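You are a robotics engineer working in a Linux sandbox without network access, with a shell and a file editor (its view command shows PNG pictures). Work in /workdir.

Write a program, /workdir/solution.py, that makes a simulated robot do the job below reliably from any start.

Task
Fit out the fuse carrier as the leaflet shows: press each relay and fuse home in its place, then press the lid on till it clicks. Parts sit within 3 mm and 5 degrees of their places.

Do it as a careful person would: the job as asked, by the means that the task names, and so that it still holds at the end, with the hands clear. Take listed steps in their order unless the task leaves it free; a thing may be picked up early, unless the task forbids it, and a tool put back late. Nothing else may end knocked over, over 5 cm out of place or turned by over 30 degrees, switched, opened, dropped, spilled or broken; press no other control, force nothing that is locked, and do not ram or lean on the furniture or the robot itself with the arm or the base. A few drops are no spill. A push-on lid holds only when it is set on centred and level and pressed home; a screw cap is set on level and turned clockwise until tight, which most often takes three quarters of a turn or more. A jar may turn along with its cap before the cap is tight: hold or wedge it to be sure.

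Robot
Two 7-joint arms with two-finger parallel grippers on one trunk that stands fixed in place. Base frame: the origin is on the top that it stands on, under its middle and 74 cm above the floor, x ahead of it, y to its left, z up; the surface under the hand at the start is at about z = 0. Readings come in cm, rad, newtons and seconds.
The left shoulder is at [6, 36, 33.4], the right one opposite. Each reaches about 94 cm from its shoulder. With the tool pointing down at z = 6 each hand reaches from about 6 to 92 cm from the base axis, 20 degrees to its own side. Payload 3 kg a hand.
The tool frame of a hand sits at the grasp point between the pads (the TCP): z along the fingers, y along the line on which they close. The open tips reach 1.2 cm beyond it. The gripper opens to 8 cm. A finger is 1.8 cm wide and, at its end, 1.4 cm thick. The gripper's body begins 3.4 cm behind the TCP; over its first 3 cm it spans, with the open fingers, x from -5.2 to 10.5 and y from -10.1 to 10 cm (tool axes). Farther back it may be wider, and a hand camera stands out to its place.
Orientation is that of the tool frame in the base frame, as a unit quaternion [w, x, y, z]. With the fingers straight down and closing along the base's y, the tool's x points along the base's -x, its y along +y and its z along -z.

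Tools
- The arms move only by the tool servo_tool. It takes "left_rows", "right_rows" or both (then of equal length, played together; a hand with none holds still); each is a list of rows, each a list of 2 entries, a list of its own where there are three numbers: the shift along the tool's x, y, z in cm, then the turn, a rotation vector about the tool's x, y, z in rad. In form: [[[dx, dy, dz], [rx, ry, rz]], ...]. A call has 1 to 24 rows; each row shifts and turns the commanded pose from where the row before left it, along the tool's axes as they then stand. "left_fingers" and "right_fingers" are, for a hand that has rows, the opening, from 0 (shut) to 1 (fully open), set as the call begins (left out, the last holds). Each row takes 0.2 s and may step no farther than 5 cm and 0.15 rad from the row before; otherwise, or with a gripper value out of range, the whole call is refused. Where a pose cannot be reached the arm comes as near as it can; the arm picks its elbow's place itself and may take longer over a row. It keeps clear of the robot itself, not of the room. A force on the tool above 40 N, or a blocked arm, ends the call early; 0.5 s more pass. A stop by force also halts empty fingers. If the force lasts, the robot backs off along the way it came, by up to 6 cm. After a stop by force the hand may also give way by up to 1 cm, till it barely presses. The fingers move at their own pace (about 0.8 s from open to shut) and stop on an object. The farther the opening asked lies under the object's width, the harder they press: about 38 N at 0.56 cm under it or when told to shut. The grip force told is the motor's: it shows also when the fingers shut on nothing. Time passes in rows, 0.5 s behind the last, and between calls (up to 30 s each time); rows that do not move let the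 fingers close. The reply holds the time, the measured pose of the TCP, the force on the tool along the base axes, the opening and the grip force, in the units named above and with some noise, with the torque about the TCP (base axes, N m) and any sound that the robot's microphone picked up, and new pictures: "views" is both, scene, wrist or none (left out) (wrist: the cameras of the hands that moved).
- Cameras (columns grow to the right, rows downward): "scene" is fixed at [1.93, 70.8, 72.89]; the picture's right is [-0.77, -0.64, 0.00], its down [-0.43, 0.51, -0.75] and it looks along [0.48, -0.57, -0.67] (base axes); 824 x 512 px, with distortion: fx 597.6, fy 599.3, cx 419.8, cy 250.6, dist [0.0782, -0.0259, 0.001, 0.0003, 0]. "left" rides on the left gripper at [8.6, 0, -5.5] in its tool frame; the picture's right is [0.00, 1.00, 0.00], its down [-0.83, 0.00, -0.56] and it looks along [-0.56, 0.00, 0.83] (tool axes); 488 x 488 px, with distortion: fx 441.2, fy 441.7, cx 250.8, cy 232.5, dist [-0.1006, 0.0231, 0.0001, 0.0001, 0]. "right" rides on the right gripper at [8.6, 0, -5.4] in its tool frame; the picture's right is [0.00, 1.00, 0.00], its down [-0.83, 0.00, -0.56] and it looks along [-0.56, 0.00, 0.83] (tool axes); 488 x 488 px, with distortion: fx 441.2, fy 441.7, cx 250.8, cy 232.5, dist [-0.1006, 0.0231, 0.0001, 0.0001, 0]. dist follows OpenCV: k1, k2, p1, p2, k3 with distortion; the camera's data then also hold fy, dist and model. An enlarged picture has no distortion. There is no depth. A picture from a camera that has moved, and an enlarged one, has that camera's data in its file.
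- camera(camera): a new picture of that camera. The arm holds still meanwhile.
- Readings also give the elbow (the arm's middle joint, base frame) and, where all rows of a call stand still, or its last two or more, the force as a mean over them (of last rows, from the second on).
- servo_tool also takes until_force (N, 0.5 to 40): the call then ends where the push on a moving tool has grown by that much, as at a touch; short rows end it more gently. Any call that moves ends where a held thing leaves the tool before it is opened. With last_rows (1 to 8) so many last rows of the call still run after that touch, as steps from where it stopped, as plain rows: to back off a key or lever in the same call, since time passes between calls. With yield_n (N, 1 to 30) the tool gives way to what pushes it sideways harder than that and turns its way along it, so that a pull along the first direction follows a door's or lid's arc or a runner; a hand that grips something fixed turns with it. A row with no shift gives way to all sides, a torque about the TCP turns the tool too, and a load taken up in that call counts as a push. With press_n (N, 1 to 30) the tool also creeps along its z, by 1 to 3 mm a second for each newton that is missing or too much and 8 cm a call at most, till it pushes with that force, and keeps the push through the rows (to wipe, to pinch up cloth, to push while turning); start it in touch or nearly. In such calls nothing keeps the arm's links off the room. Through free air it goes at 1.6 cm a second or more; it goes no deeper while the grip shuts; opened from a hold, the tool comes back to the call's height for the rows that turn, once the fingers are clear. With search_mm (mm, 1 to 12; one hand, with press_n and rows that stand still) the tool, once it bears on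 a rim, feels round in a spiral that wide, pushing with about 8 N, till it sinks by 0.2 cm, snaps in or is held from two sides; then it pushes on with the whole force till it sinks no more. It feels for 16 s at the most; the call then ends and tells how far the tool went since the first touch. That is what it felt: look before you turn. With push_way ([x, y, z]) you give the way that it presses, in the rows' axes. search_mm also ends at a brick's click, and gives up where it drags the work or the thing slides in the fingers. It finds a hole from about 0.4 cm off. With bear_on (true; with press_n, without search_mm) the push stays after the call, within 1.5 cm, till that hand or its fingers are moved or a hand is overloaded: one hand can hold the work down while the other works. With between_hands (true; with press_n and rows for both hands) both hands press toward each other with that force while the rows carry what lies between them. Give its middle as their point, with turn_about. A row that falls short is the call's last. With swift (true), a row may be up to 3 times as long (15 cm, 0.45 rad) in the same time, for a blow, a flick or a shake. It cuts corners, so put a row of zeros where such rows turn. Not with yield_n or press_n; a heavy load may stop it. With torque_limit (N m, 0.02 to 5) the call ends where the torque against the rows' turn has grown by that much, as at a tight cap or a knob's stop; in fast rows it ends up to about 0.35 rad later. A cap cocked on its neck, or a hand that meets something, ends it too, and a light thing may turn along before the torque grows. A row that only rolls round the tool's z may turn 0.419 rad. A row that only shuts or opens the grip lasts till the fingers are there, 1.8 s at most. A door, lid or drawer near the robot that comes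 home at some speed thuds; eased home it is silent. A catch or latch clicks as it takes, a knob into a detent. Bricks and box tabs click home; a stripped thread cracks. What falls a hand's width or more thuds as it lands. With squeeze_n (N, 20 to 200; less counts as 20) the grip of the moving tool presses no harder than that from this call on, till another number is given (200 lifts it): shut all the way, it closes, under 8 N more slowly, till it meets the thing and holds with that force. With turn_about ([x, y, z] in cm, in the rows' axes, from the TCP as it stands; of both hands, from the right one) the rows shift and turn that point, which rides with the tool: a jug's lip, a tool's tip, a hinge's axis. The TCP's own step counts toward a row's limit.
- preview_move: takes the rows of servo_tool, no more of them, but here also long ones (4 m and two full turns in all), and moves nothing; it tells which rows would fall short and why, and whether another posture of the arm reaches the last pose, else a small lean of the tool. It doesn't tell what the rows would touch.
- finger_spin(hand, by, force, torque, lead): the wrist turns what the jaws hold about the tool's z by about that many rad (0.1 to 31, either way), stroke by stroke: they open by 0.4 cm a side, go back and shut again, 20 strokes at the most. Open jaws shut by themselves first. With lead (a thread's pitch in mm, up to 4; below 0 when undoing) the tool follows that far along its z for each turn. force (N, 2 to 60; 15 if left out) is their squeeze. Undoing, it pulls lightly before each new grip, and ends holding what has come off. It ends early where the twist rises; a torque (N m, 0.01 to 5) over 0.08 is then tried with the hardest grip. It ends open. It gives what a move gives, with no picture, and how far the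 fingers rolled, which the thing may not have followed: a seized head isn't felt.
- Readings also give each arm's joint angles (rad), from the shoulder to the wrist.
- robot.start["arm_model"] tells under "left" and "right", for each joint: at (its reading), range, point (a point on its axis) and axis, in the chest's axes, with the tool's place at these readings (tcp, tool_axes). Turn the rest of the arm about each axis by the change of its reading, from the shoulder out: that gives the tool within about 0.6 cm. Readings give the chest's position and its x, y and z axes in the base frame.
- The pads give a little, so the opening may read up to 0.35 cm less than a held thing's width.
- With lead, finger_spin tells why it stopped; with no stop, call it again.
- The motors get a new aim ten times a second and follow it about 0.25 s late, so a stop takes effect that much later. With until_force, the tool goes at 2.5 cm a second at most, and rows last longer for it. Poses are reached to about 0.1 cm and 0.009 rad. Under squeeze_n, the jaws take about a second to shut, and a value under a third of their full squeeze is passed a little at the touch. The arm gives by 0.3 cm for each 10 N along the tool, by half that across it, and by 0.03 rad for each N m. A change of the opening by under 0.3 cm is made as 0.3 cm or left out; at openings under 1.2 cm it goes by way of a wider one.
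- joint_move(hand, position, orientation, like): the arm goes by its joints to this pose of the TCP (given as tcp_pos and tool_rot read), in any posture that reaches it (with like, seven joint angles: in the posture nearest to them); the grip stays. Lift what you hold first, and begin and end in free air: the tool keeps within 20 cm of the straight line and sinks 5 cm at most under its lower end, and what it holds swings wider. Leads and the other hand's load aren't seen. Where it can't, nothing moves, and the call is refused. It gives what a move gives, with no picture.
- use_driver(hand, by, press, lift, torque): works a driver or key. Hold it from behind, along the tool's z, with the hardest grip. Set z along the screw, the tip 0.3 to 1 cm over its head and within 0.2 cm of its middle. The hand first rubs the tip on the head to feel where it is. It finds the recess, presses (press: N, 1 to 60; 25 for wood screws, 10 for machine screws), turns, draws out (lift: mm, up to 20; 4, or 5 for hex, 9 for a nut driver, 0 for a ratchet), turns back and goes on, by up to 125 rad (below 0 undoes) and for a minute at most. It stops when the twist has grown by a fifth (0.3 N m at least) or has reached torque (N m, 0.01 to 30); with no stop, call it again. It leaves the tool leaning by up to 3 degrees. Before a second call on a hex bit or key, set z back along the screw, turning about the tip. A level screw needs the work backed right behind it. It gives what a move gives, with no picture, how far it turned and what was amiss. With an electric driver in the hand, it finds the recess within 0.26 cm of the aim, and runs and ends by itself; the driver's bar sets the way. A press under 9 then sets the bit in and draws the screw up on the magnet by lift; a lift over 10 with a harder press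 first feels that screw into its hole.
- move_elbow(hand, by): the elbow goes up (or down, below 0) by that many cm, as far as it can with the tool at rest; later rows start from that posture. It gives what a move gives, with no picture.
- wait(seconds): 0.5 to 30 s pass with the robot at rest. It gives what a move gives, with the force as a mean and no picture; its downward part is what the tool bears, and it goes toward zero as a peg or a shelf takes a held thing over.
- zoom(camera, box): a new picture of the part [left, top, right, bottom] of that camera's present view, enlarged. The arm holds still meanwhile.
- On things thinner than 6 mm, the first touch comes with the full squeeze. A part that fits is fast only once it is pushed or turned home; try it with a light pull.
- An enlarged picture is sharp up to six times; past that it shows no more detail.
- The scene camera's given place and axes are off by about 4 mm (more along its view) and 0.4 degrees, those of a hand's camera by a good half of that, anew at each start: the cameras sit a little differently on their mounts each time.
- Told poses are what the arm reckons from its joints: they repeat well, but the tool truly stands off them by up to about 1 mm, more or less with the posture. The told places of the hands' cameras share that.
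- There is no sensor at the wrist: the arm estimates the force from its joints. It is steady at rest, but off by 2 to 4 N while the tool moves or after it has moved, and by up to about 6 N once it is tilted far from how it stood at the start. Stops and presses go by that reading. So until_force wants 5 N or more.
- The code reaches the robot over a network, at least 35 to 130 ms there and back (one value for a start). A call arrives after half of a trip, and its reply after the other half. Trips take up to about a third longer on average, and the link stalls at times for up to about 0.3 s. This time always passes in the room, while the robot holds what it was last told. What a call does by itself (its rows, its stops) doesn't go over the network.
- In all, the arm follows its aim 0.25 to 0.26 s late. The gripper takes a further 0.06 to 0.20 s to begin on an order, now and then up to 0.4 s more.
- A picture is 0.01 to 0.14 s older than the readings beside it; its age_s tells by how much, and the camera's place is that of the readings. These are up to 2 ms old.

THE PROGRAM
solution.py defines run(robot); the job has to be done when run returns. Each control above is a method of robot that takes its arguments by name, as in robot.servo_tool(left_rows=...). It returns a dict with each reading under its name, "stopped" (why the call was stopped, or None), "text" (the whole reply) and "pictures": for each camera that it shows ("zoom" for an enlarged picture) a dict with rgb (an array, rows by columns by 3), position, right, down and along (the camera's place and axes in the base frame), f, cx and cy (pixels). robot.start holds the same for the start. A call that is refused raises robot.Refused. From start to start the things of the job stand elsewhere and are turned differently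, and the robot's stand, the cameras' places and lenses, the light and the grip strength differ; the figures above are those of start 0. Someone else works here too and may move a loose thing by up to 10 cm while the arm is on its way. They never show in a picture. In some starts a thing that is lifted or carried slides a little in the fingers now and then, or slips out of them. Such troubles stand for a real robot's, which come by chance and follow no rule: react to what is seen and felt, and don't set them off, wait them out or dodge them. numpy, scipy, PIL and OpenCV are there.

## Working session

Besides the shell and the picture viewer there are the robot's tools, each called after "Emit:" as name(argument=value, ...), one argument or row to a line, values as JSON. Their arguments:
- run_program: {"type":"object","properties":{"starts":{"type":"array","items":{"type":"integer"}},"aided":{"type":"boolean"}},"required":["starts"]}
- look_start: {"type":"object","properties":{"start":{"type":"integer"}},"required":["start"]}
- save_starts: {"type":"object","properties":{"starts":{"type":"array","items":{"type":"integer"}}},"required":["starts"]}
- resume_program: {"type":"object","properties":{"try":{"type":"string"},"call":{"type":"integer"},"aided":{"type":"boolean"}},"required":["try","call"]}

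Start 0 reads:
time_s: 0.0
left_tcp_pos: [54.41, 43.28, 34.05]
left_tool_rot: [0.0, 0.0, 1.0, 0.0]
left_force: [0.0, 0.0, 0.0]
left_ft_torque: [0.0, 0.0, 0.0]
left_finger_gap: 7.99
left_finger_force: 0.0
left_joint angles: [-0.159, -0.178, 0.01, 2.25, 0.002, 1.07, -0.15]
left_elbow: [8.49, 36.3, 66.01]
right_tcp_pos: [63.3, -4.38, 30.91]
right_tool_rot: [0.0, 0.0, 1.0, 0.0]
right_force: [0.0, 0.0, 0.0]
right_ft_torque: [0.0, 0.0, 0.0]
right_finger_gap: 7.99
right_finger_force: 0.1
right_joint angles: [0.7, 0.349, -0.227, 1.667, 0.084, 1.134, 0.452]
right_elbow: [21.22, -25.6, 60.38]
chest position: [0.01, 0.01, 33.39]
chest axes: [[1.0, 0.0004, 0.0], [-0.0004, 1.0, 0.0], [0.0, 0.0, 1.0]]
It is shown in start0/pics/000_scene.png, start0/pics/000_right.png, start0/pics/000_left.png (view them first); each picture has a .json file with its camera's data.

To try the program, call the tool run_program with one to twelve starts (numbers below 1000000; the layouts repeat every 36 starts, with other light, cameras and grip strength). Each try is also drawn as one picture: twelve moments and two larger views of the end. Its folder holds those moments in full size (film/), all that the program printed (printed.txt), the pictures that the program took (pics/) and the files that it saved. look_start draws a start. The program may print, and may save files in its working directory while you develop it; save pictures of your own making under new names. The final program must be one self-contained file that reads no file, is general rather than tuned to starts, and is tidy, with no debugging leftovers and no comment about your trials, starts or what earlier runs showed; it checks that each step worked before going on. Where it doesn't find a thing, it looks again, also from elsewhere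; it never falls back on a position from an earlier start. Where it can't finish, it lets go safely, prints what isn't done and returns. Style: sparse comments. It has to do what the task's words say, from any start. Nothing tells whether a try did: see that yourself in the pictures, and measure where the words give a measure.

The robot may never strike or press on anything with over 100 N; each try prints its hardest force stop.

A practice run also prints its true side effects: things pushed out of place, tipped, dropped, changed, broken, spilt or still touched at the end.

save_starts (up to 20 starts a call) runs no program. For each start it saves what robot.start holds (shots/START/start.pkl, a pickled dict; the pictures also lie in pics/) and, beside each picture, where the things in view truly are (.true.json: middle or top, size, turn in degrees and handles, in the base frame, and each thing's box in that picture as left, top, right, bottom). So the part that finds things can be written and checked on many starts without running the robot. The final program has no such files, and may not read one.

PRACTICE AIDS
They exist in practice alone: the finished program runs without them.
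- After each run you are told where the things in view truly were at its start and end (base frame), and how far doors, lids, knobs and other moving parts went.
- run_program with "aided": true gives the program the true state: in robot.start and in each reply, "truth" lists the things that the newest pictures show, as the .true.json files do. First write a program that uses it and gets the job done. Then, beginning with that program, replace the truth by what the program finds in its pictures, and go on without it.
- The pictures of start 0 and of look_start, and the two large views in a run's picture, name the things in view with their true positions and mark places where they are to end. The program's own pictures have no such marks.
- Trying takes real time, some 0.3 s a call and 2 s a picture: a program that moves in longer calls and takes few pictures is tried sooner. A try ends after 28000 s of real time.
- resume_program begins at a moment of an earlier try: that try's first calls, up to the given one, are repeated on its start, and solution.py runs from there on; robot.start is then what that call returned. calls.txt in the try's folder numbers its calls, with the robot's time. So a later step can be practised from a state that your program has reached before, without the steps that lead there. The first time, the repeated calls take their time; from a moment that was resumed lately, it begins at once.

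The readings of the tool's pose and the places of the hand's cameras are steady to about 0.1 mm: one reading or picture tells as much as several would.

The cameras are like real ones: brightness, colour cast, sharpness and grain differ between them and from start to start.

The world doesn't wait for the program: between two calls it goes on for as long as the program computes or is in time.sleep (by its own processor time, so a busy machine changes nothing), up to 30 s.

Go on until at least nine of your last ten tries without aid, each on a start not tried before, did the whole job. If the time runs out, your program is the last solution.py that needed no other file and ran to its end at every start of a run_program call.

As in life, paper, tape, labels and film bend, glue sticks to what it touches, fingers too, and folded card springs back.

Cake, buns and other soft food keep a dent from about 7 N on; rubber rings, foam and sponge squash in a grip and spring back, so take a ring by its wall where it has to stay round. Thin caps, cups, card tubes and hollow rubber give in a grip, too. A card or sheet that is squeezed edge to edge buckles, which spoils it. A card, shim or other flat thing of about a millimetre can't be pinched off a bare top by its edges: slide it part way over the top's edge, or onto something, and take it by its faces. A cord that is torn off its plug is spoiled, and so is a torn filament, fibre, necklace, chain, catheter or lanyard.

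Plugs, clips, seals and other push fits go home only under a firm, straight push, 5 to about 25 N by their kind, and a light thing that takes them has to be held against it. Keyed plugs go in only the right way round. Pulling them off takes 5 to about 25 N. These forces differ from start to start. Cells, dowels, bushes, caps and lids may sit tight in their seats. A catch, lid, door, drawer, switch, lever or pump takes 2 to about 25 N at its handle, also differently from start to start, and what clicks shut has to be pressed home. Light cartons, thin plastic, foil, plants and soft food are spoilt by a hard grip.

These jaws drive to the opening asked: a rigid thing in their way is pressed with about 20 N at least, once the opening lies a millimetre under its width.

```bash
cd /workdir; ls -laR . | head -50; cat start0/pics/*.json; nproc; free -g; python3 -c "import cv2, scipy, numpy; print(cv2.__version__, scipy.__version__, numpy.__version__)"
```

```text
.:
total 16
drwxr-xr-x  4 agent agent 4096 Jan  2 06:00 .
drwxr-xr-x 22 root  root  4096 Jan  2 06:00 ..
drwxr-xr-x  2 agent agent 4096 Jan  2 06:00 pics
drwxr-xr-x  3 agent agent 4096 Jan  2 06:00 start0

./pics:
total 8
drwxr-xr-x 2 agent agent 4096 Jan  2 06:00 .
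drwxr-xr-x 4 agent agent 4096 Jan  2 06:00 ..

./start0:
total 12
drwxr-xr-x 3 agent agent 4096 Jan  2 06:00 .
drwxr-xr-x 4 agent agent 4096 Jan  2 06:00 ..
drwxr-xr-x 2 agent agent 4096 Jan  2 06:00 pics

./start0/pics:
total 1032
drwxr-xr-x 2 agent agent   4096 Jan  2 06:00 .
drwxr-xr-x 3 agent agent   4096 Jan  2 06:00 ..
-rw-r--r-- 1 agent agent    268 Jan  1  1970 000_left.json
-rw-r--r-- 1 agent agent 230268 Jan  1  1970 000_left.png
-rw-r--r-- 1 agent agent    270 Jan  1  1970 000_right.json
-rw-r--r-- 1 agent agent 209273 Jan  1  1970 000_right.png
-rw-r--r-- 1 agent agent    270 Jan  1  1970 000_scene.json
-rw-r--r-- 1 agent agent 586158 Jan  1  1970 000_scene.png
{"position": [45.83, 43.21, 39.56], "right": [-0.0003, 1.0, 0.0004], "down": [0.8272, -0.0, 0.5619], "along": [0.5619, 0.0005, -0.8272], "f": 441.2, "cx": 250.8, "cy": 232.5, "fy": 441.7, "dist": [-0.1006, 0.0231, 0.0001, 0.0001, 0], "model": "radial", "age_s": 0.134}{"position": [54.82, -4.27, 36.25], "right": [0.0011, 1.0, 0.0005], "down": [0.8268, -0.0012, 0.5626], "along": [0.5626, -0.0001, -0.8268], "f": 441.2, "cx": 250.8, "cy": 232.5, "fy": 441.7, "dist": [-0.1006, 0.0231, 0.0001, 0.0001, 0], "model": "radial", "age_s": 0.12}{"position": [1.93, 70.8, 72.89], "right": [-0.7689, -0.6394, 0.0], "down": [-0.4262, 0.5126, -0.7454], "along": [0.4766, -0.5731, -0.6666], "f": 597.6, "cx": 419.8, "cy": 250.6, "fy": 599.3, "dist": [0.0782, -0.0259, 0.001, 0.0003, 0], "model": "radial", "age_s": 0.13}2
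               total        used        free      shared  buff/cache   available
Mem:               3           0           3           0           0           3
Swap:              0           0           0
4.12.0 1.16.1 2.3.5
```

View /workdir/start0/pics/000_scene.png

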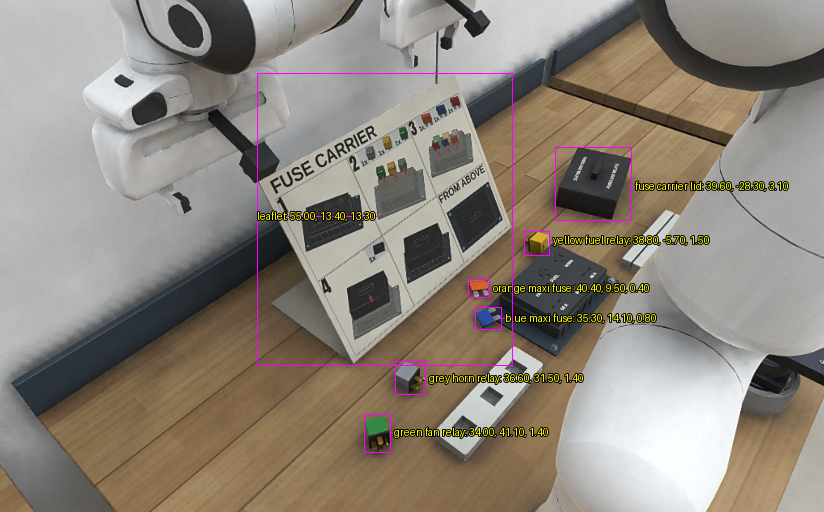

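View /workdir/start0/pics/000_right.png

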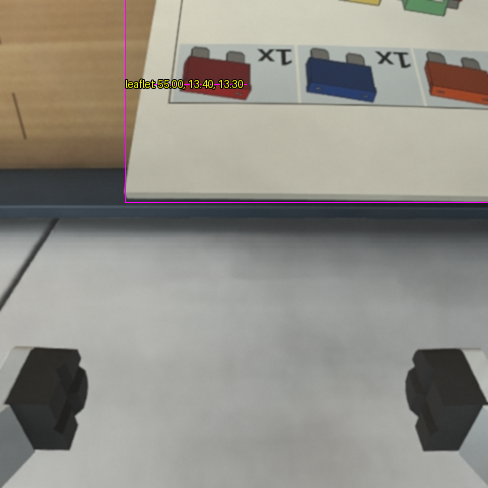

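View /workdir/start0/pics/000_left.png

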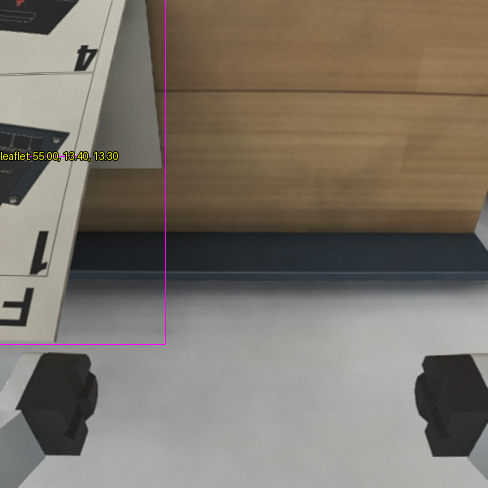

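Emit:
save_starts(
  starts=[0,1,2,3,4,5,6,7,8,9,10,11,12,13,14,15,16,17,18,19],
)

```text
shots/0: start.pkl, pics/000_scene.true.json, pics/000_right.true.json, pics/000_left.true.json
shots/1: start.pkl, pics/000_scene.true.json, pics/000_right.true.json, pics/000_left.true.json
shots/2: start.pkl, pics/000_scene.true.json, pics/000_right.true.json, pics/000_left.true.json
shots/3: start.pkl, pics/000_scene.true.json, pics/000_right.true.json, pics/000_left.true.json
shots/4: start.pkl, pics/000_scene.true.json, pics/000_right.true.json, pics/000_left.true.json
shots/5: start.pkl, pics/000_scene.true.json, pics/000_right.true.json, pics/000_left.true.json
shots/6: start.pkl, pics/000_scene.true.json, pics/000_right.true.json, pics/000_left.true.json
shots/7: start.pkl, pics/000_scene.true.json, pics/000_right.true.json, pics/000_left.true.json
shots/8: start.pkl, pics/000_scene.true.json, pics/000_right.true.json, pics/000_left.true.json
shots/9: start.pkl, pics/000_scene.true.json, pics/000_right.true.json, pics/000_left.true.json
shots/10: start.pkl, pics/000_scene.true.json, pics/000_right.true.json, pics/000_left.true.json
shots/11: start.pkl, pics/000_scene.true.json, pics/000_right.true.json, pics/000_left.true.json
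shots/12: start.pkl, pics/000_scene.true.json, pics/000_right.true.json, pics/000_left.true.json
shots/13: start.pkl, pics/000_scene.true.json, pics/000_right.true.json, pics/000_left.true.json
shots/14: start.pkl, pics/000_scene.true.json, pics/000_right.true.json, pics/000_left.true.json
shots/15: start.pkl, pics/000_scene.true.json, pics/000_right.true.json, pics/000_left.true.json
shots/16: start.pkl, pics/000_scene.true.json, pics/000_right.true.json, pics/000_left.true.json
shots/17: start.pkl, pics/000_scene.true.json, pics/000_right.true.json, pics/000_left.true.json
shots/18: start.pkl, pics/000_scene.true.json, pics/000_right.true.json, pics/000_left.true.json
shots/19: start.pkl, pics/000_scene.true.json, pics/000_right.true.json, pics/000_left.true.json
```

Emit:
look_start(
  start=1,
)

```text
time_s: 0.0
left_tcp_pos: [50.42, 29.42, 33.01]
left_tool_rot: [-0.001, -0.001, 1.0, -0.001]
left_force: [0.0, 0.0, 0.0]
left_ft_torque: [0.0, 0.0, 0.0]
left_finger_gap: 8.0
left_finger_force: 0.0
left_joint angles: [0.07, -0.291, 0.073, 2.391, 0.026, 1.042, 0.129]
left_elbow: [4.68, 35.51, 65.99]
right_tcp_pos: [58.4, -9.87, 30.95]
right_tool_rot: [0.0, 0.001, 1.0, 0.0]
right_force: [0.0, 0.0, 0.0]
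right_ft_torque: [0.0, 0.0, 0.0]
right_finger_gap: 8.0
right_finger_force: 0.1
right_joint angles: [0.379, 0.133, 0.087, 1.96, -0.012, 1.049, 0.471]
right_elbow: [17.2, -30.79, 63.58]
chest position: [0.01, 0.01, 33.4]
chest axes: [[1.0, 0.0, 0.0], [0.0, 1.0, 0.0], [0.0, 0.0, 1.0]]
pictures: runs/002_start1/pics/000_scene.png, runs/002_start1/pics/000_right.png, runs/002_start1/pics/000_left.png
```

```bash
cd /workdir; ls -R shots/0; cat shots/0/pics/000_scene.true.json; echo; cat shots/1/pics/000_scene.true.json; python3 -c "
import pickle
d=pickle.load(open('shots/0/start.pkl','rb'))
for k,v in d.items():
    if k=='pictures':
        for c,p in v.items(): print(c,{a:(b.shape if a=='rgb' else b) for a,b in p.items()})
    else: print(k,repr(v))
"
```

```text
shots/0:
pics
start.pkl

shots/0/pics:
000_left.json
000_left.png
000_left.true.json
000_right.json
000_right.png
000_right.true.json
000_scene.json
000_scene.png
000_scene.true.json
{"time_s": 0.0, "things": [{"name": "green fan relay", "centre": [34.0, 41.1, 1.4], "size": [2.8, 2.8, 3.7], "yaw": -33.0, "tilt": 90, "foot_top_z": [0.0, 2.8], "box": [364, 415, 390, 452]}, {"name": "yellow fuel relay", "centre": [38.8, -5.7, 1.5], "size": [2.8, 2.8, 3.7], "yaw": 0.0, "tilt": 79, "foot_top_z": [-0.2, 3.3], "box": [524, 231, 549, 255]}, {"name": "grey horn relay", "centre": [36.6, 31.5, 1.4], "size": [2.8, 2.8, 3.7], "yaw": 9.0, "tilt": 90, "foot_top_z": [0.0, 2.8], "box": [395, 361, 425, 394]}, {"name": "blue maxi fuse", "centre": [35.3, 14.1, 0.8], "size": [2.9, 0.9, 3.4], "yaw": 153.0, "tilt": 101, "foot_top_z": [0.0, 1.7], "box": [475, 307, 501, 329]}, {"name": "orange maxi fuse", "centre": [40.4, 9.5, 0.4], "size": [2.9, 0.9, 3.4], "yaw": 52.0, "tilt": 87, "foot_top_z": [-0.1, 0.9], "box": [468, 279, 489, 297]},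 {"name": "fuse carrier lid", "centre": [39.6, -28.3, 3.1], "size": [15.8, 11.0, 6.2], "yaw": 106.0, "tilt": 0, "foot_top_z": [0.0, 6.2], "box": [555, 147, 631, 220]}, {"name": "leaflet", "centre": [55.0, 13.4, 13.3], "size": [42.0, 19.3, 26.5], "yaw": -90.0, "tilt": 0, "foot_top_z": [0.0, 26.5], "box": [257, 73, 512, 365]}]}
{"time_s": 0.0, "things": [{"name": "green fan relay", "centre": [31.4, 35.2, 1.4], "size": [2.8, 2.8, 3.7], "yaw": -74.0, "tilt": 90, "foot_top_z": [0.0, 2.8], "box": [331, 235, 349, 254]}, {"name": "yellow fuel relay", "centre": [25.4, 14.5, 1.8], "size": [2.8, 2.8, 3.7], "yaw": 90.0, "tilt": 99, "foot_top_z": [0.0, 3.5], "box": [367, 298, 384, 317]}, {"name": "grey horn relay", "centre": [10.0, 15.4, 1.4], "size": [2.8, 2.8, 3.7], "yaw": 21.0, "tilt": 90, "foot_top_z": [0.0, 2.8], "box": [310, 335, 328, 356]}, {"name": "blue maxi fuse", "centre": [18.3, -0.5, 0.4], "size": [2.9, 0.9, 3.4], "yaw": 162.0, "tilt": 87, "foot_top_z": [-0.1, 0.9], "box": [388, 365, 406, 384]}, {"name": "orange maxi fuse", "centre": [37.7, -7.3, 0.7], "size": [2.9, 0.9, 3.4], "yaw": 5.0, "tilt": 91, "foot_top_z": [0.0, 1.4], "box": [477, 333, 485, 344]}, {"name": "fuse carrier lid", "centre": [48.6, -23.0, 3.1], "size": [15.8, 11.0, 6.2], "yaw": -60.0, "tilt": 0, "foot_top_z": [0.0, 6.2], "box": [563, 321, 623, 393]}, {"name": "leaflet", "centre": [47.6, 18.0, 13.3], "size": [42.0, 19.3, 26.5], "yaw": -86.0, "tilt": 0, "foot_top_z": [0.0, 26.5], "box": [348, 116, 538, 326]}]}stopped None
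text 'time_s: 0.0\nleft_tcp_pos: [54.41, 43.28, 34.05]\nleft_tool_rot: [0.0, 0.0, 1.0, 0.0]\nleft_force: [0.0, 0.0, 0.0]\nleft_ft_torque: [0.0, 0.0, 0.0]\nleft_finger_gap: 7.99\nleft_finger_force: 0.0\nleft_joint angles: [-0.159, -0.178, 0.01, 2.25, 0.002, 1.07, -0.15]\nleft_elbow: [8.49, 36.3, 66.01]\nright_tcp_pos: [63.3, -4.38, 30.91]\nright_tool_rot: [0.0, 0.0, 1.0, 0.0]\nright_force: [0.0, 0.0, 0.0]\nright_ft_torque: [0.0, 0.0, 0.0]\nright_finger_gap: 7.99\nright_finger_force: 0.1\nright_joint angles: [0.7, 0.349, -0.227, 1.667, 0.084, 1.134, 0.452]\nright_elbow: [21.22, -25.6, 60.38]\nchest position: [0.01, 0.01, 33.39]\nchest axes: [[1.0, 0.0004, 0.0], [-0.0004, 1.0, 0.0], [0.0, 0.0, 1.0]]'
time_s 0.0
left_tcp_pos [54.41, 43.28, 34.05]
left_tool_rot [0.0, 0.0, 1.0, 0.0]
left_force [0.0, 0.0, 0.0]
left_ft_torque [0.0, 0.0, 0.0]
left_finger_gap 7.99
left_finger_force 0.0
left_joint angles [-0.159, -0.178, 0.01, 2.25, 0.002, 1.07, -0.15]
left_elbow [8.49, 36.3, 66.01]
right_tcp_pos [63.3, -4.38, 30.91]
right_tool_rot [0.0, 0.0, 1.0, 0.0]
right_force [0.0, 0.0, 0.0]
right_ft_torque [0.0, 0.0, 0.0]
right_finger_gap 7.99
right_finger_force 0.1
right_joint angles [0.7, 0.349, -0.227, 1.667, 0.084, 1.134, 0.452]
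right_elbow [21.22, -25.6, 60.38]
chest position [0.01, 0.01, 33.39]
chest axes [[1.0, 0.0004, 0.0], [-0.0004, 1.0, 0.0], [0.0, 0.0, 1.0]]
scene {'position': array([ 1.93, 70.8 , 72.89]), 'right': array([-0.7689, -0.6394,  0.    ]), 'down': array([-0.4262,  0.5126, -0.7454]), 'along': array([ 0.4766, -0.5731, -0.6666]), 'f': 597.6, 'cx': 419.8, 'cy': 250.6, 'fy': 599.3, 'dist': array([ 0.0782, -0.0259,  0.001 ,  0.0003,  0.    ]), 'model': 'radial', 'age_s': 0.13, 'rgb': (512, 824, 3)}
right {'position': array([54.82, -4.27, 36.25]), 'right': array([1.1e-03, 1.0e+00, 5.0e-04]), 'down': array([ 0.8268, -0.0012,  0.5626]), 'along': array([ 5.626e-01, -1.000e-04, -8.268e-01]), 'f': 441.2, 'cx': 250.8, 'cy': 232.5, 'fy': 441.7, 'dist': array([-1.006e-01,  2.310e-02,  1.000e-04,  1.000e-04,  0.000e+00]), 'model': 'radial', 'age_s': 0.12, 'rgb': (488, 488, 3)}
left {'position': array([45.83, 43.21, 39.56]), 'right': array([-3.e-04,  1.e+00,  4.e-04]), 'down': array([ 0.8272, -0.    ,  0.5619]), 'along': array([ 5.619e-01,  5.000e-04, -8.272e-01]), 'f': 441.2, 'cx': 250.8, 'cy': 232.5, 'fy': 441.7, 'dist': array([-1.006e-01,  2.310e-02,  1.000e-04,  1.000e-04,  0.000e+00]), 'model': 'radial', 'age_s': 0.134, 'rgb': (488, 488, 3)}
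arm_model {'left': {'at': [-0.1597, -0.1775, 0.01047, 2.24921, 0.00209, 1.07024, -0.1501], 'range': [[-2.86234, 2.86234], [-1.72788, 1.72788], [-2.86234, 2.86234], [0.10472, 3.03687], [-2.86234, 2.86234], [-0.57596, 3.12414], [-3.64774, 2.07694]], 'point': [[6.0, 36.0, 0.0], [6.0, 36.0, 0.0], [0.49, 35.11, 31.11], [8.52, 36.32, 32.56], [45.74, 41.94, 21.36], [45.74, 41.94, 21.36], [54.44, 43.25, 10.65]], 'axis': [[0.0, 0.0, -1.0], [-0.1589, 0.9873, 0.0], [0.1743, 0.0281, -0.9843], [-0.1487, 0.9889, 0.0019], [-0.8672, -0.1313, 0.4803], [-0.1497, 0.9887, 0.0], [0.0004, 0.0001, 1.0]], 'slides': [False, False, False, False, False, False, False], 'tcp': [54.44, 43.25, 0.65], 'tool_axes': [[-1.0, -0.0002, 0.0004], [-0.0002, 1.0, -0.0001], [-0.0004, -0.0001, -1.0]]}, 'right': {'at': [0.70058, 0.34837, -0.22672, 1.66731, 0.0843, 1.13516, 0.45274], 'range': [[-2.86234, 2.86234], [-1.72788, 1.72788], [-2.86234, 2.86234], [0.10472, 3.03687], [-2.86234, 2.86234], [-0.57596, 3.12414], [-3.64774, 2.07694]], 'point': [[6.0, -36.0, 0.0], [6.0, -36.0, 0.0], [14.25, -29.04, 29.7], [21.22, -25.59, 26.96], [55.36, -8.26, 18.22], [55.36, -8.26, 18.22], [63.29, -4.42, 7.53]], 'axis': [[0.0, 0.0, 1.0], [-0.6447, 0.7644, 0.0], [0.261, 0.2201, 0.9399], [-0.4668, 0.881, -0.0767], [0.8159, 0.3956, -0.4217], [-0.4364, 0.8998, -0.0004], [0.0006, -0.0002, -1.0]], 'slides': [False, False, False, False, False, False, False], 'tcp': [63.29, -4.42, -2.47], 'tool_axes': [[-1.0, 0.0011, -0.0006], [0.0011, 1.0, -0.0002], [0.0006, -0.0002, -1.0]]}}
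```

View /workdir/runs/002_start1/pics/000_scene.png

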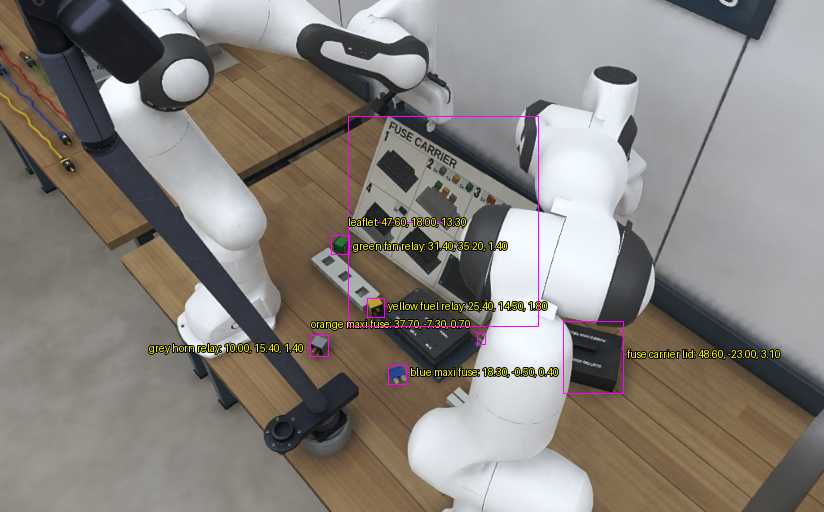

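Emit:
save_starts(
  starts=[20,21,22,23,24,25,26,27,28,29,30,31,32,33,34,35],
)

```text
shots/20: start.pkl, pics/000_scene.true.json, pics/000_right.true.json, pics/000_left.true.json
shots/21: start.pkl, pics/000_scene.true.json, pics/000_right.true.json, pics/000_left.true.json
shots/22: start.pkl, pics/000_scene.true.json, pics/000_right.true.json, pics/000_left.true.json
shots/23: start.pkl, pics/000_scene.true.json, pics/000_right.true.json, pics/000_left.true.json
shots/24: start.pkl, pics/000_scene.true.json, pics/000_right.true.json, pics/000_left.true.json
shots/25: start.pkl, pics/000_scene.true.json, pics/000_right.true.json, pics/000_left.true.json
shots/26: start.pkl, pics/000_scene.true.json, pics/000_right.true.json, pics/000_left.true.json
shots/27: start.pkl, pics/000_scene.true.json, pics/000_right.true.json, pics/000_left.true.json
shots/28: start.pkl, pics/000_scene.true.json, pics/000_right.true.json, pics/000_left.true.json
shots/29: start.pkl, pics/000_scene.true.json, pics/000_right.true.json, pics/000_left.true.json
shots/30: start.pkl, pics/000_scene.true.json, pics/000_right.true.json, pics/000_left.true.json
shots/31: start.pkl, pics/000_scene.true.json, pics/000_right.true.json, pics/000_left.true.json
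shots/32: start.pkl, pics/000_scene.true.json, pics/000_right.true.json, pics/000_left.true.json
shots/33: start.pkl, pics/000_scene.true.json, pics/000_right.true.json, pics/000_left.true.json
shots/34: start.pkl, pics/000_scene.true.json, pics/000_right.true.json, pics/000_left.true.json
shots/35: start.pkl, pics/000_scene.true.json, pics/000_right.true.json, pics/000_left.true.json
```

```bash
cd /workdir; mkdir -p tmp; cat > tmp/mont.py <<'E'
import cv2, numpy as np, json
for g in range(6):
    ims=[]
    for s in range(g*6,g*6+6):
        im=cv2.imread(f'shots/{s}/pics/000_scene.png')
        cv2.putText(im,str(s),(10,30),0,1,(0,0,255),2)
        ims.append(cv2.resize(im,(824,512)))
    m=np.vstack([np.hstack(ims[i:i+2]) for i in range(0,6,2)])
    cv2.imwrite(f'tmp/m{g}.png',m)
import pickle
for s in range(36):
    d=pickle.load(open(f'shots/{s}/start.pkl','rb'))
    t={}
    for c in ['scene','left','right']:
        for x in json.load(open(f'shots/{s}/pics/000_{c}.true.json'))['things']: t[x['name']]=x
    print(s,'cam',d['pictures']['scene']['position'],'L',d['left_tcp_pos'],'R',d['right_tcp_pos'], d['chest position'])
    for n,x in t.items(): print('    ',n,x['centre'],x['yaw'],x['tilt'], x['size'] if s<2 else '')
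E
python3 tmp/mont.py | head -150
```

```text
0 cam [ 1.93 70.8  72.89] L [54.41, 43.28, 34.05] R [63.3, -4.38, 30.91] [0.01, 0.01, 33.39]
     green fan relay [34.0, 41.1, 1.4] -33.0 90 [2.8, 2.8, 3.7]
     yellow fuel relay [38.8, -5.7, 1.5] 0.0 79 [2.8, 2.8, 3.7]
     grey horn relay [36.6, 31.5, 1.4] 9.0 90 [2.8, 2.8, 3.7]
     blue maxi fuse [35.3, 14.1, 0.8] 153.0 101 [2.9, 0.9, 3.4]
     orange maxi fuse [40.4, 9.5, 0.4] 52.0 87 [2.9, 0.9, 3.4]
     fuse carrier lid [39.6, -28.3, 3.1] 106.0 0 [15.8, 11.0, 6.2]
     leaflet [55.0, 13.4, 13.3] -90.0 0 [42.0, 19.3, 26.5]
1 cam [-28.11 -57.31 124.3 ] L [50.42, 29.42, 33.01] R [58.4, -9.87, 30.95] [0.01, 0.01, 33.4]
     green fan relay [31.4, 35.2, 1.4] -74.0 90 [2.8, 2.8, 3.7]
     yellow fuel relay [25.4, 14.5, 1.8] 90.0 99 [2.8, 2.8, 3.7]
     grey horn relay [10.0, 15.4, 1.4] 21.0 90 [2.8, 2.8, 3.7]
     blue maxi fuse [18.3, -0.5, 0.4] 162.0 87 [2.9, 0.9, 3.4]
     orange maxi fuse [37.7, -7.3, 0.7] 5.0 91 [2.9, 0.9, 3.4]
     fuse carrier lid [48.6, -23.0, 3.1] -60.0 0 [15.8, 11.0, 6.2]
     leaflet [47.6, 18.0, 13.3] -86.0 0 [42.0, 19.3, 26.5]
2 cam [-35.15  27.4   82.72] L [54.26, 3.87, 33.12] R [38.55, -45.51, 31.68] [0.01, -0.0, 33.41]
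     green fan relay [14.3, 4.7, 1.4] -93.0 90 
     yellow fuel relay [29.9, 18.7, 1.4] -86.0 90 
     grey horn relay [0.7, 18.1, 1.4] 128.0 90 
     red maxi fuse [16.2, -14.1, 0.4] -146.0 87 
     blue maxi fuse [32.5, -40.2, 0.4] 122.0 87 
     orange maxi fuse [28.6, -11.7, 0.9] 83.0 87 
     fuse carrier lid [36.6, -24.2, 3.1] -22.0 0 
     leaflet [48.8, 13.0, 13.3] -73.0 0 
3 cam [-21.51  37.41  70.17] L [57.65, -0.33, 31.77] R [44.0, -52.46, 35.31] [0.01, 0.0, 33.39]
     green fan relay [28.7, 7.5, 1.4] 16.0 90 
     yellow fuel relay [27.3, -22.6, 1.9] -90.0 98 
     grey horn relay [11.7, -10.7, 1.4] -111.0 90 
     red maxi fuse [11.1, -20.9, 0.4] 108.0 87 
     blue maxi fuse [10.6, 2.8, 0.4] -69.0 87 
     orange maxi fuse [33.9, -23.1, 0.4] 88.0 87 
     fuse carrier lid [31.0, -35.5, 3.1] -90.0 0 
     leaflet [51.5, -7.7, 13.3] -79.0 0 
4 cam [-121.74 -141.52  105.86] L [54.49, 19.04, 25.51] R [58.27, -30.28, 33.81] [-0.0, -0.0, 33.41]
     green fan relay [10.8, 17.1, 1.4] 153.0 90 
     yellow fuel relay [10.1, 0.5, 1.4] -113.0 90 
     grey horn relay [31.6, 18.1, 1.4] -79.0 90 
     red maxi fuse [13.7, -13.1, 0.4] -109.0 87 
     blue maxi fuse [47.1, -17.3, 0.4] -133.0 87 
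     orange maxi fuse [2.6, -19.1, 0.4] 169.0 87 
     fuse carrier lid [27.7, -25.1, 3.1] -80.0 0 
     leaflet [45.9, 19.0, 13.3] -93.0 0 
5 cam [-12.92  30.66  76.94] L [55.19, 9.16, 25.33] R [46.02, -34.61, 33.45] [0.0, 0.01, 33.4]
     green fan relay [27.8, 3.2, 1.9] 150.0 90 
     yellow fuel relay [41.6, 8.8, 1.4] -132.0 90 
     grey horn relay [33.7, 13.7, 1.4] -32.0 90 
     red maxi fuse [12.2, -14.9, 0.4] 173.0 87 
     blue maxi fuse [28.6, -21.3, 0.4] 40.0 87 
     orange maxi fuse [12.9, -25.5, 0.4] -114.0 87 
     fuse carrier lid [42.8, -33.7, 3.1] 163.0 0 
     leaflet [57.0, 1.9, 13.3] -85.0 0 
6 cam [-33.53  34.57  71.91] L [54.89, 11.6, 33.82] R [45.34, -38.32, 28.04] [-0.01, -0.01, 33.4]
     green fan relay [41.4, 7.4, 1.4] 85.0 90 
     yellow fuel relay [39.8, -1.5, 1.4] 134.0 90 
     grey horn relay [11.3, 18.7, 1.4] 9.0 90 
     red maxi fuse [42.2, -13.8, 0.4] -127.0 87 
     blue maxi fuse [48.2, -32.4, 0.4] 72.0 87 
     fuse carrier lid [33.5, -34.2, 3.1] -87.0 0 
     leaflet [57.7, -5.3, 13.3] -84.0 0 
7 cam [-17.92  16.72 135.56] L [48.45, -2.83, 35.53] R [41.47, -52.59, 36.24] [-0.0, 0.02, 33.4]
     green fan relay [12.5, -20.2, 1.8] -180.0 93 
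     yellow fuel relay [24.1, 7.6, 1.4] -9.0 90 
     grey horn relay [25.5, 2.0, 1.4] -106.0 90 
     red maxi fuse [23.7, -28.7, 0.4] 31.0 87 
     blue maxi fuse [6.2, -10.1, 0.4] 60.0 87 
     orange maxi fuse [1.7, -19.4, 0.4] 124.0 87 
     fuse carrier lid [36.4, -44.1, 3.1] -39.0 0 
     leaflet [43.7, -2.5, 13.3] -105.0 0 
8 cam [ -0.15 -19.72 103.59] L [67.99, 4.9, 27.9] R [50.27, -35.95, 28.82] [-0.02, -0.01, 33.41]
     green fan relay [13.6, -9.7, 1.4] 122.0 90 
     yellow fuel relay [38.5, 34.1, 1.4] -43.0 90 
     grey horn relay [10.9, 16.5, 1.4] -60.0 90 
     red maxi fuse [15.4, -15.2, 0.4] 28.0 87 
     blue maxi fuse [13.3, -0.4, 0.4] 127.0 87 
     orange maxi fuse [21.4, -12.4, 0.4] 88.0 87 
     fuse carrier lid [41.1, -31.2, 3.1] -71.0 0 
     leaflet [54.8, 4.7, 13.3] -94.0 0 
9 cam [ -1.67  21.39 106.39] L [54.41, 20.97, 28.67] R [49.46, -26.17, 32.87] [0.01, -0.0, 33.4]
     green fan relay [17.9, 10.1, 1.4] -162.0 90 
     yellow fuel relay [13.4, -7.0, 1.4] 139.0 90 
     grey horn relay [6.3, 15.8, 1.4] 163.0 90 
     red maxi fuse [15.5, -24.6, 0.4] 51.0 87 
     blue maxi fuse [32.6, 4.8, 0.6] -40.0 77 
     orange maxi fuse [17.2, -40.8, 0.4] -22.0 87 
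     fuse carrier lid [48.9, -29.0, 3.1] 143.0 0 
     leaflet [52.3, 5.2, 13.3] -105.0 0 
10 cam [-51.64 172.48 123.23] L [52.65, 31.89, 26.53] R [52.95, -24.3, 31.86] [-0.01, -0.01, 33.4]
     green fan relay [39.7, 22.8, 1.4] -176.0 90 
     yellow fuel relay [42.3, -6.6, 1.4] 170.0 90 
     grey horn relay [28.8, 12.6, 1.9] -25.0 90 
     blue maxi fuse [14.3, -2.8, 0.4] 122.0 87 
     fuse carrier lid [39.5, -26.2, 3.1] 20.0 0 
     leaflet [57.7, 14.4, 13.3] -91.0 0 
11 cam [-18.44  16.92  84.86] L [57.27, 4.43, 30.63] R [42.31, -36.66, 33.93] [-0.02, 0.0, 33.41]
     green fan relay [37.5, -3.4, 1.8] 0.0 90 
     yellow fuel relay [34.8, 15.4, 1.4] 104.0 90 
     grey horn relay [19.0, 14.2, 1.4] -9.0 90 
     red maxi fuse [31.3, -20.9, 0.4] 0.0 87 
     blue maxi fuse [18.5, -17.8, 0.4] -133.0 87 
     orange maxi fuse [16.9, -27.4, 0.4] -86.0 87 
     fuse carrier lid [39.8, -34.0, 3.1] -6.0 0 
     leaflet [53.9, 3.2, 13.3] -78.0 0 
12 cam [  5.59 -67.65  72.03] L [56.9, 21.79, 31.7] R [49.1, -21.82, 30.14] [0.01, 0.01, 33.4]
     green fan relay [16.8, 6.5, 1.4] -109.0 90 
     yellow fuel relay [36.0, 36.4, 1.4] -125.0 90 
     grey horn relay [39.9, 21.9, 1.4] -157.0 90 
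     red maxi fuse [29.3, -36.0, 0.4] -149.0 87 
     orange maxi fuse [38.8, -1.4, 0.4] 45.0 87 
     fuse carrier lid [36.6, -20.5, 3.1] -2.0 0 
     leaflet [58.7, 0.7, 13.3] -91.0 0 
13 cam [-4.72 56.9  76.57] L [47.46, 24.05, 27.54] R [63.46, -23.6, 26.4] [0.01, -0.0, 33.41]
     green fan relay [36.8, 28.1, 1.4] -85.0 90 
     yellow fuel relay [33.5, 37.9, 1.4] 111.0 90 
     grey horn relay [36.1, 18.2, 1.4] 70.0 90 
     blue maxi fuse [35.4, -17.3, 0.4] 90.0 87 
     fuse carrier lid [47.3, -21.1, 3.1] 100.0 0 
     leaflet [54.6, 14.5, 13.3] -79.0 0 
14 cam [-29.28 -35.96  87.8 ] L [53.64, 37.89, 26.31] R [55.41, -7.93, 30.99] [-0.0, -0.02, 33.39]
     green fan relay [7.3, 11.3, 1.4] 57.0 90 
     yellow fuel relay [11.7, 2.5, 1.4] 143.0 90 
     grey horn relay [33.4, 42.8, 1.4] -60.0 90 
     red maxi fuse [31.2, -17.4, 0.4] 149.0 87 
     blue maxi fuse [41.0, 0.9, 0.4] -60.0 87 
     fuse carrier lid [46.9, -20.1, 3.1] 179.0 0 
     leaflet [55.7, 13.6, 13.3] -96.0 0 
15 cam [ 1.4900e+00 -5.0000e-02  1.1057e+02] L [62.25, 23.18, 32.23] R [64.13, -25.26, 27.88] [0.01, -0.0, 33.39]
     green fan relay [6.3, 14.2, 1.4] 8.0 90 
     yellow fuel relay [33.5, 19.2, 1.4] 64.0 90 
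     grey horn relay [20.2, 21.4, 1.4] 169.0 90 
     red maxi fuse [22.5, 6.0, 0.7] -12.0 90 
     blue maxi fuse [27.8, -12.4, 0.4] 95.0 87 
     orange maxi fuse [17.1, 6.2, 0.4] -54.0 87 
     fuse carrier lid [41.7, -20.5, 3.1] 180.0 0 
     leaflet [52.6, 14.5, 13.3] -81.0 0 
16 cam [  9.47 -66.66  69.25] L [47.57, 31.98, 31.63] R [54.12, -14.45, 28.23] [-0.01, -0.0, 33.39]
     green fan relay [13.6, 18.0, 1.4] 106.0 90 
     yellow fuel relay [27.4, -0.8, 1.4] -41.0 90 
     grey horn relay [27.4, 23.2, 1.9] 40.0 90 
     red maxi fuse [33.8, -2.0, 0.4] 93.0 87 
     blue maxi fuse [18.5, -24.5, 0.4] 174.0 87 
     orange maxi fuse [14.9, 9.7, 0.4] 98.0 87 
     fuse carrier lid [40.0, -14.8, 3.1] 133.0 0 
     leaflet [54.9, 27.0, 13.3] -77.0 0 
17 cam [-15.55 -42.78  85.7 ] L [48.41, 43.79, 28.56] R [64.59, -12.65, 27.45] [0.01, 0.0, 33.41]
     green fan relay [12.0, 9.5, 1.4] -41.0 90 
     yellow fuel relay [35.6, 16.7, 1.4] -29.0 90 
     grey horn relay [14.3, 22.8, 1.4] 20.0 90 
     red maxi fuse [38.4, -4.2, 0.6] -158.0 80 
     blue maxi fuse [19.6, 11.6, 0.4] -141.0 87 
```

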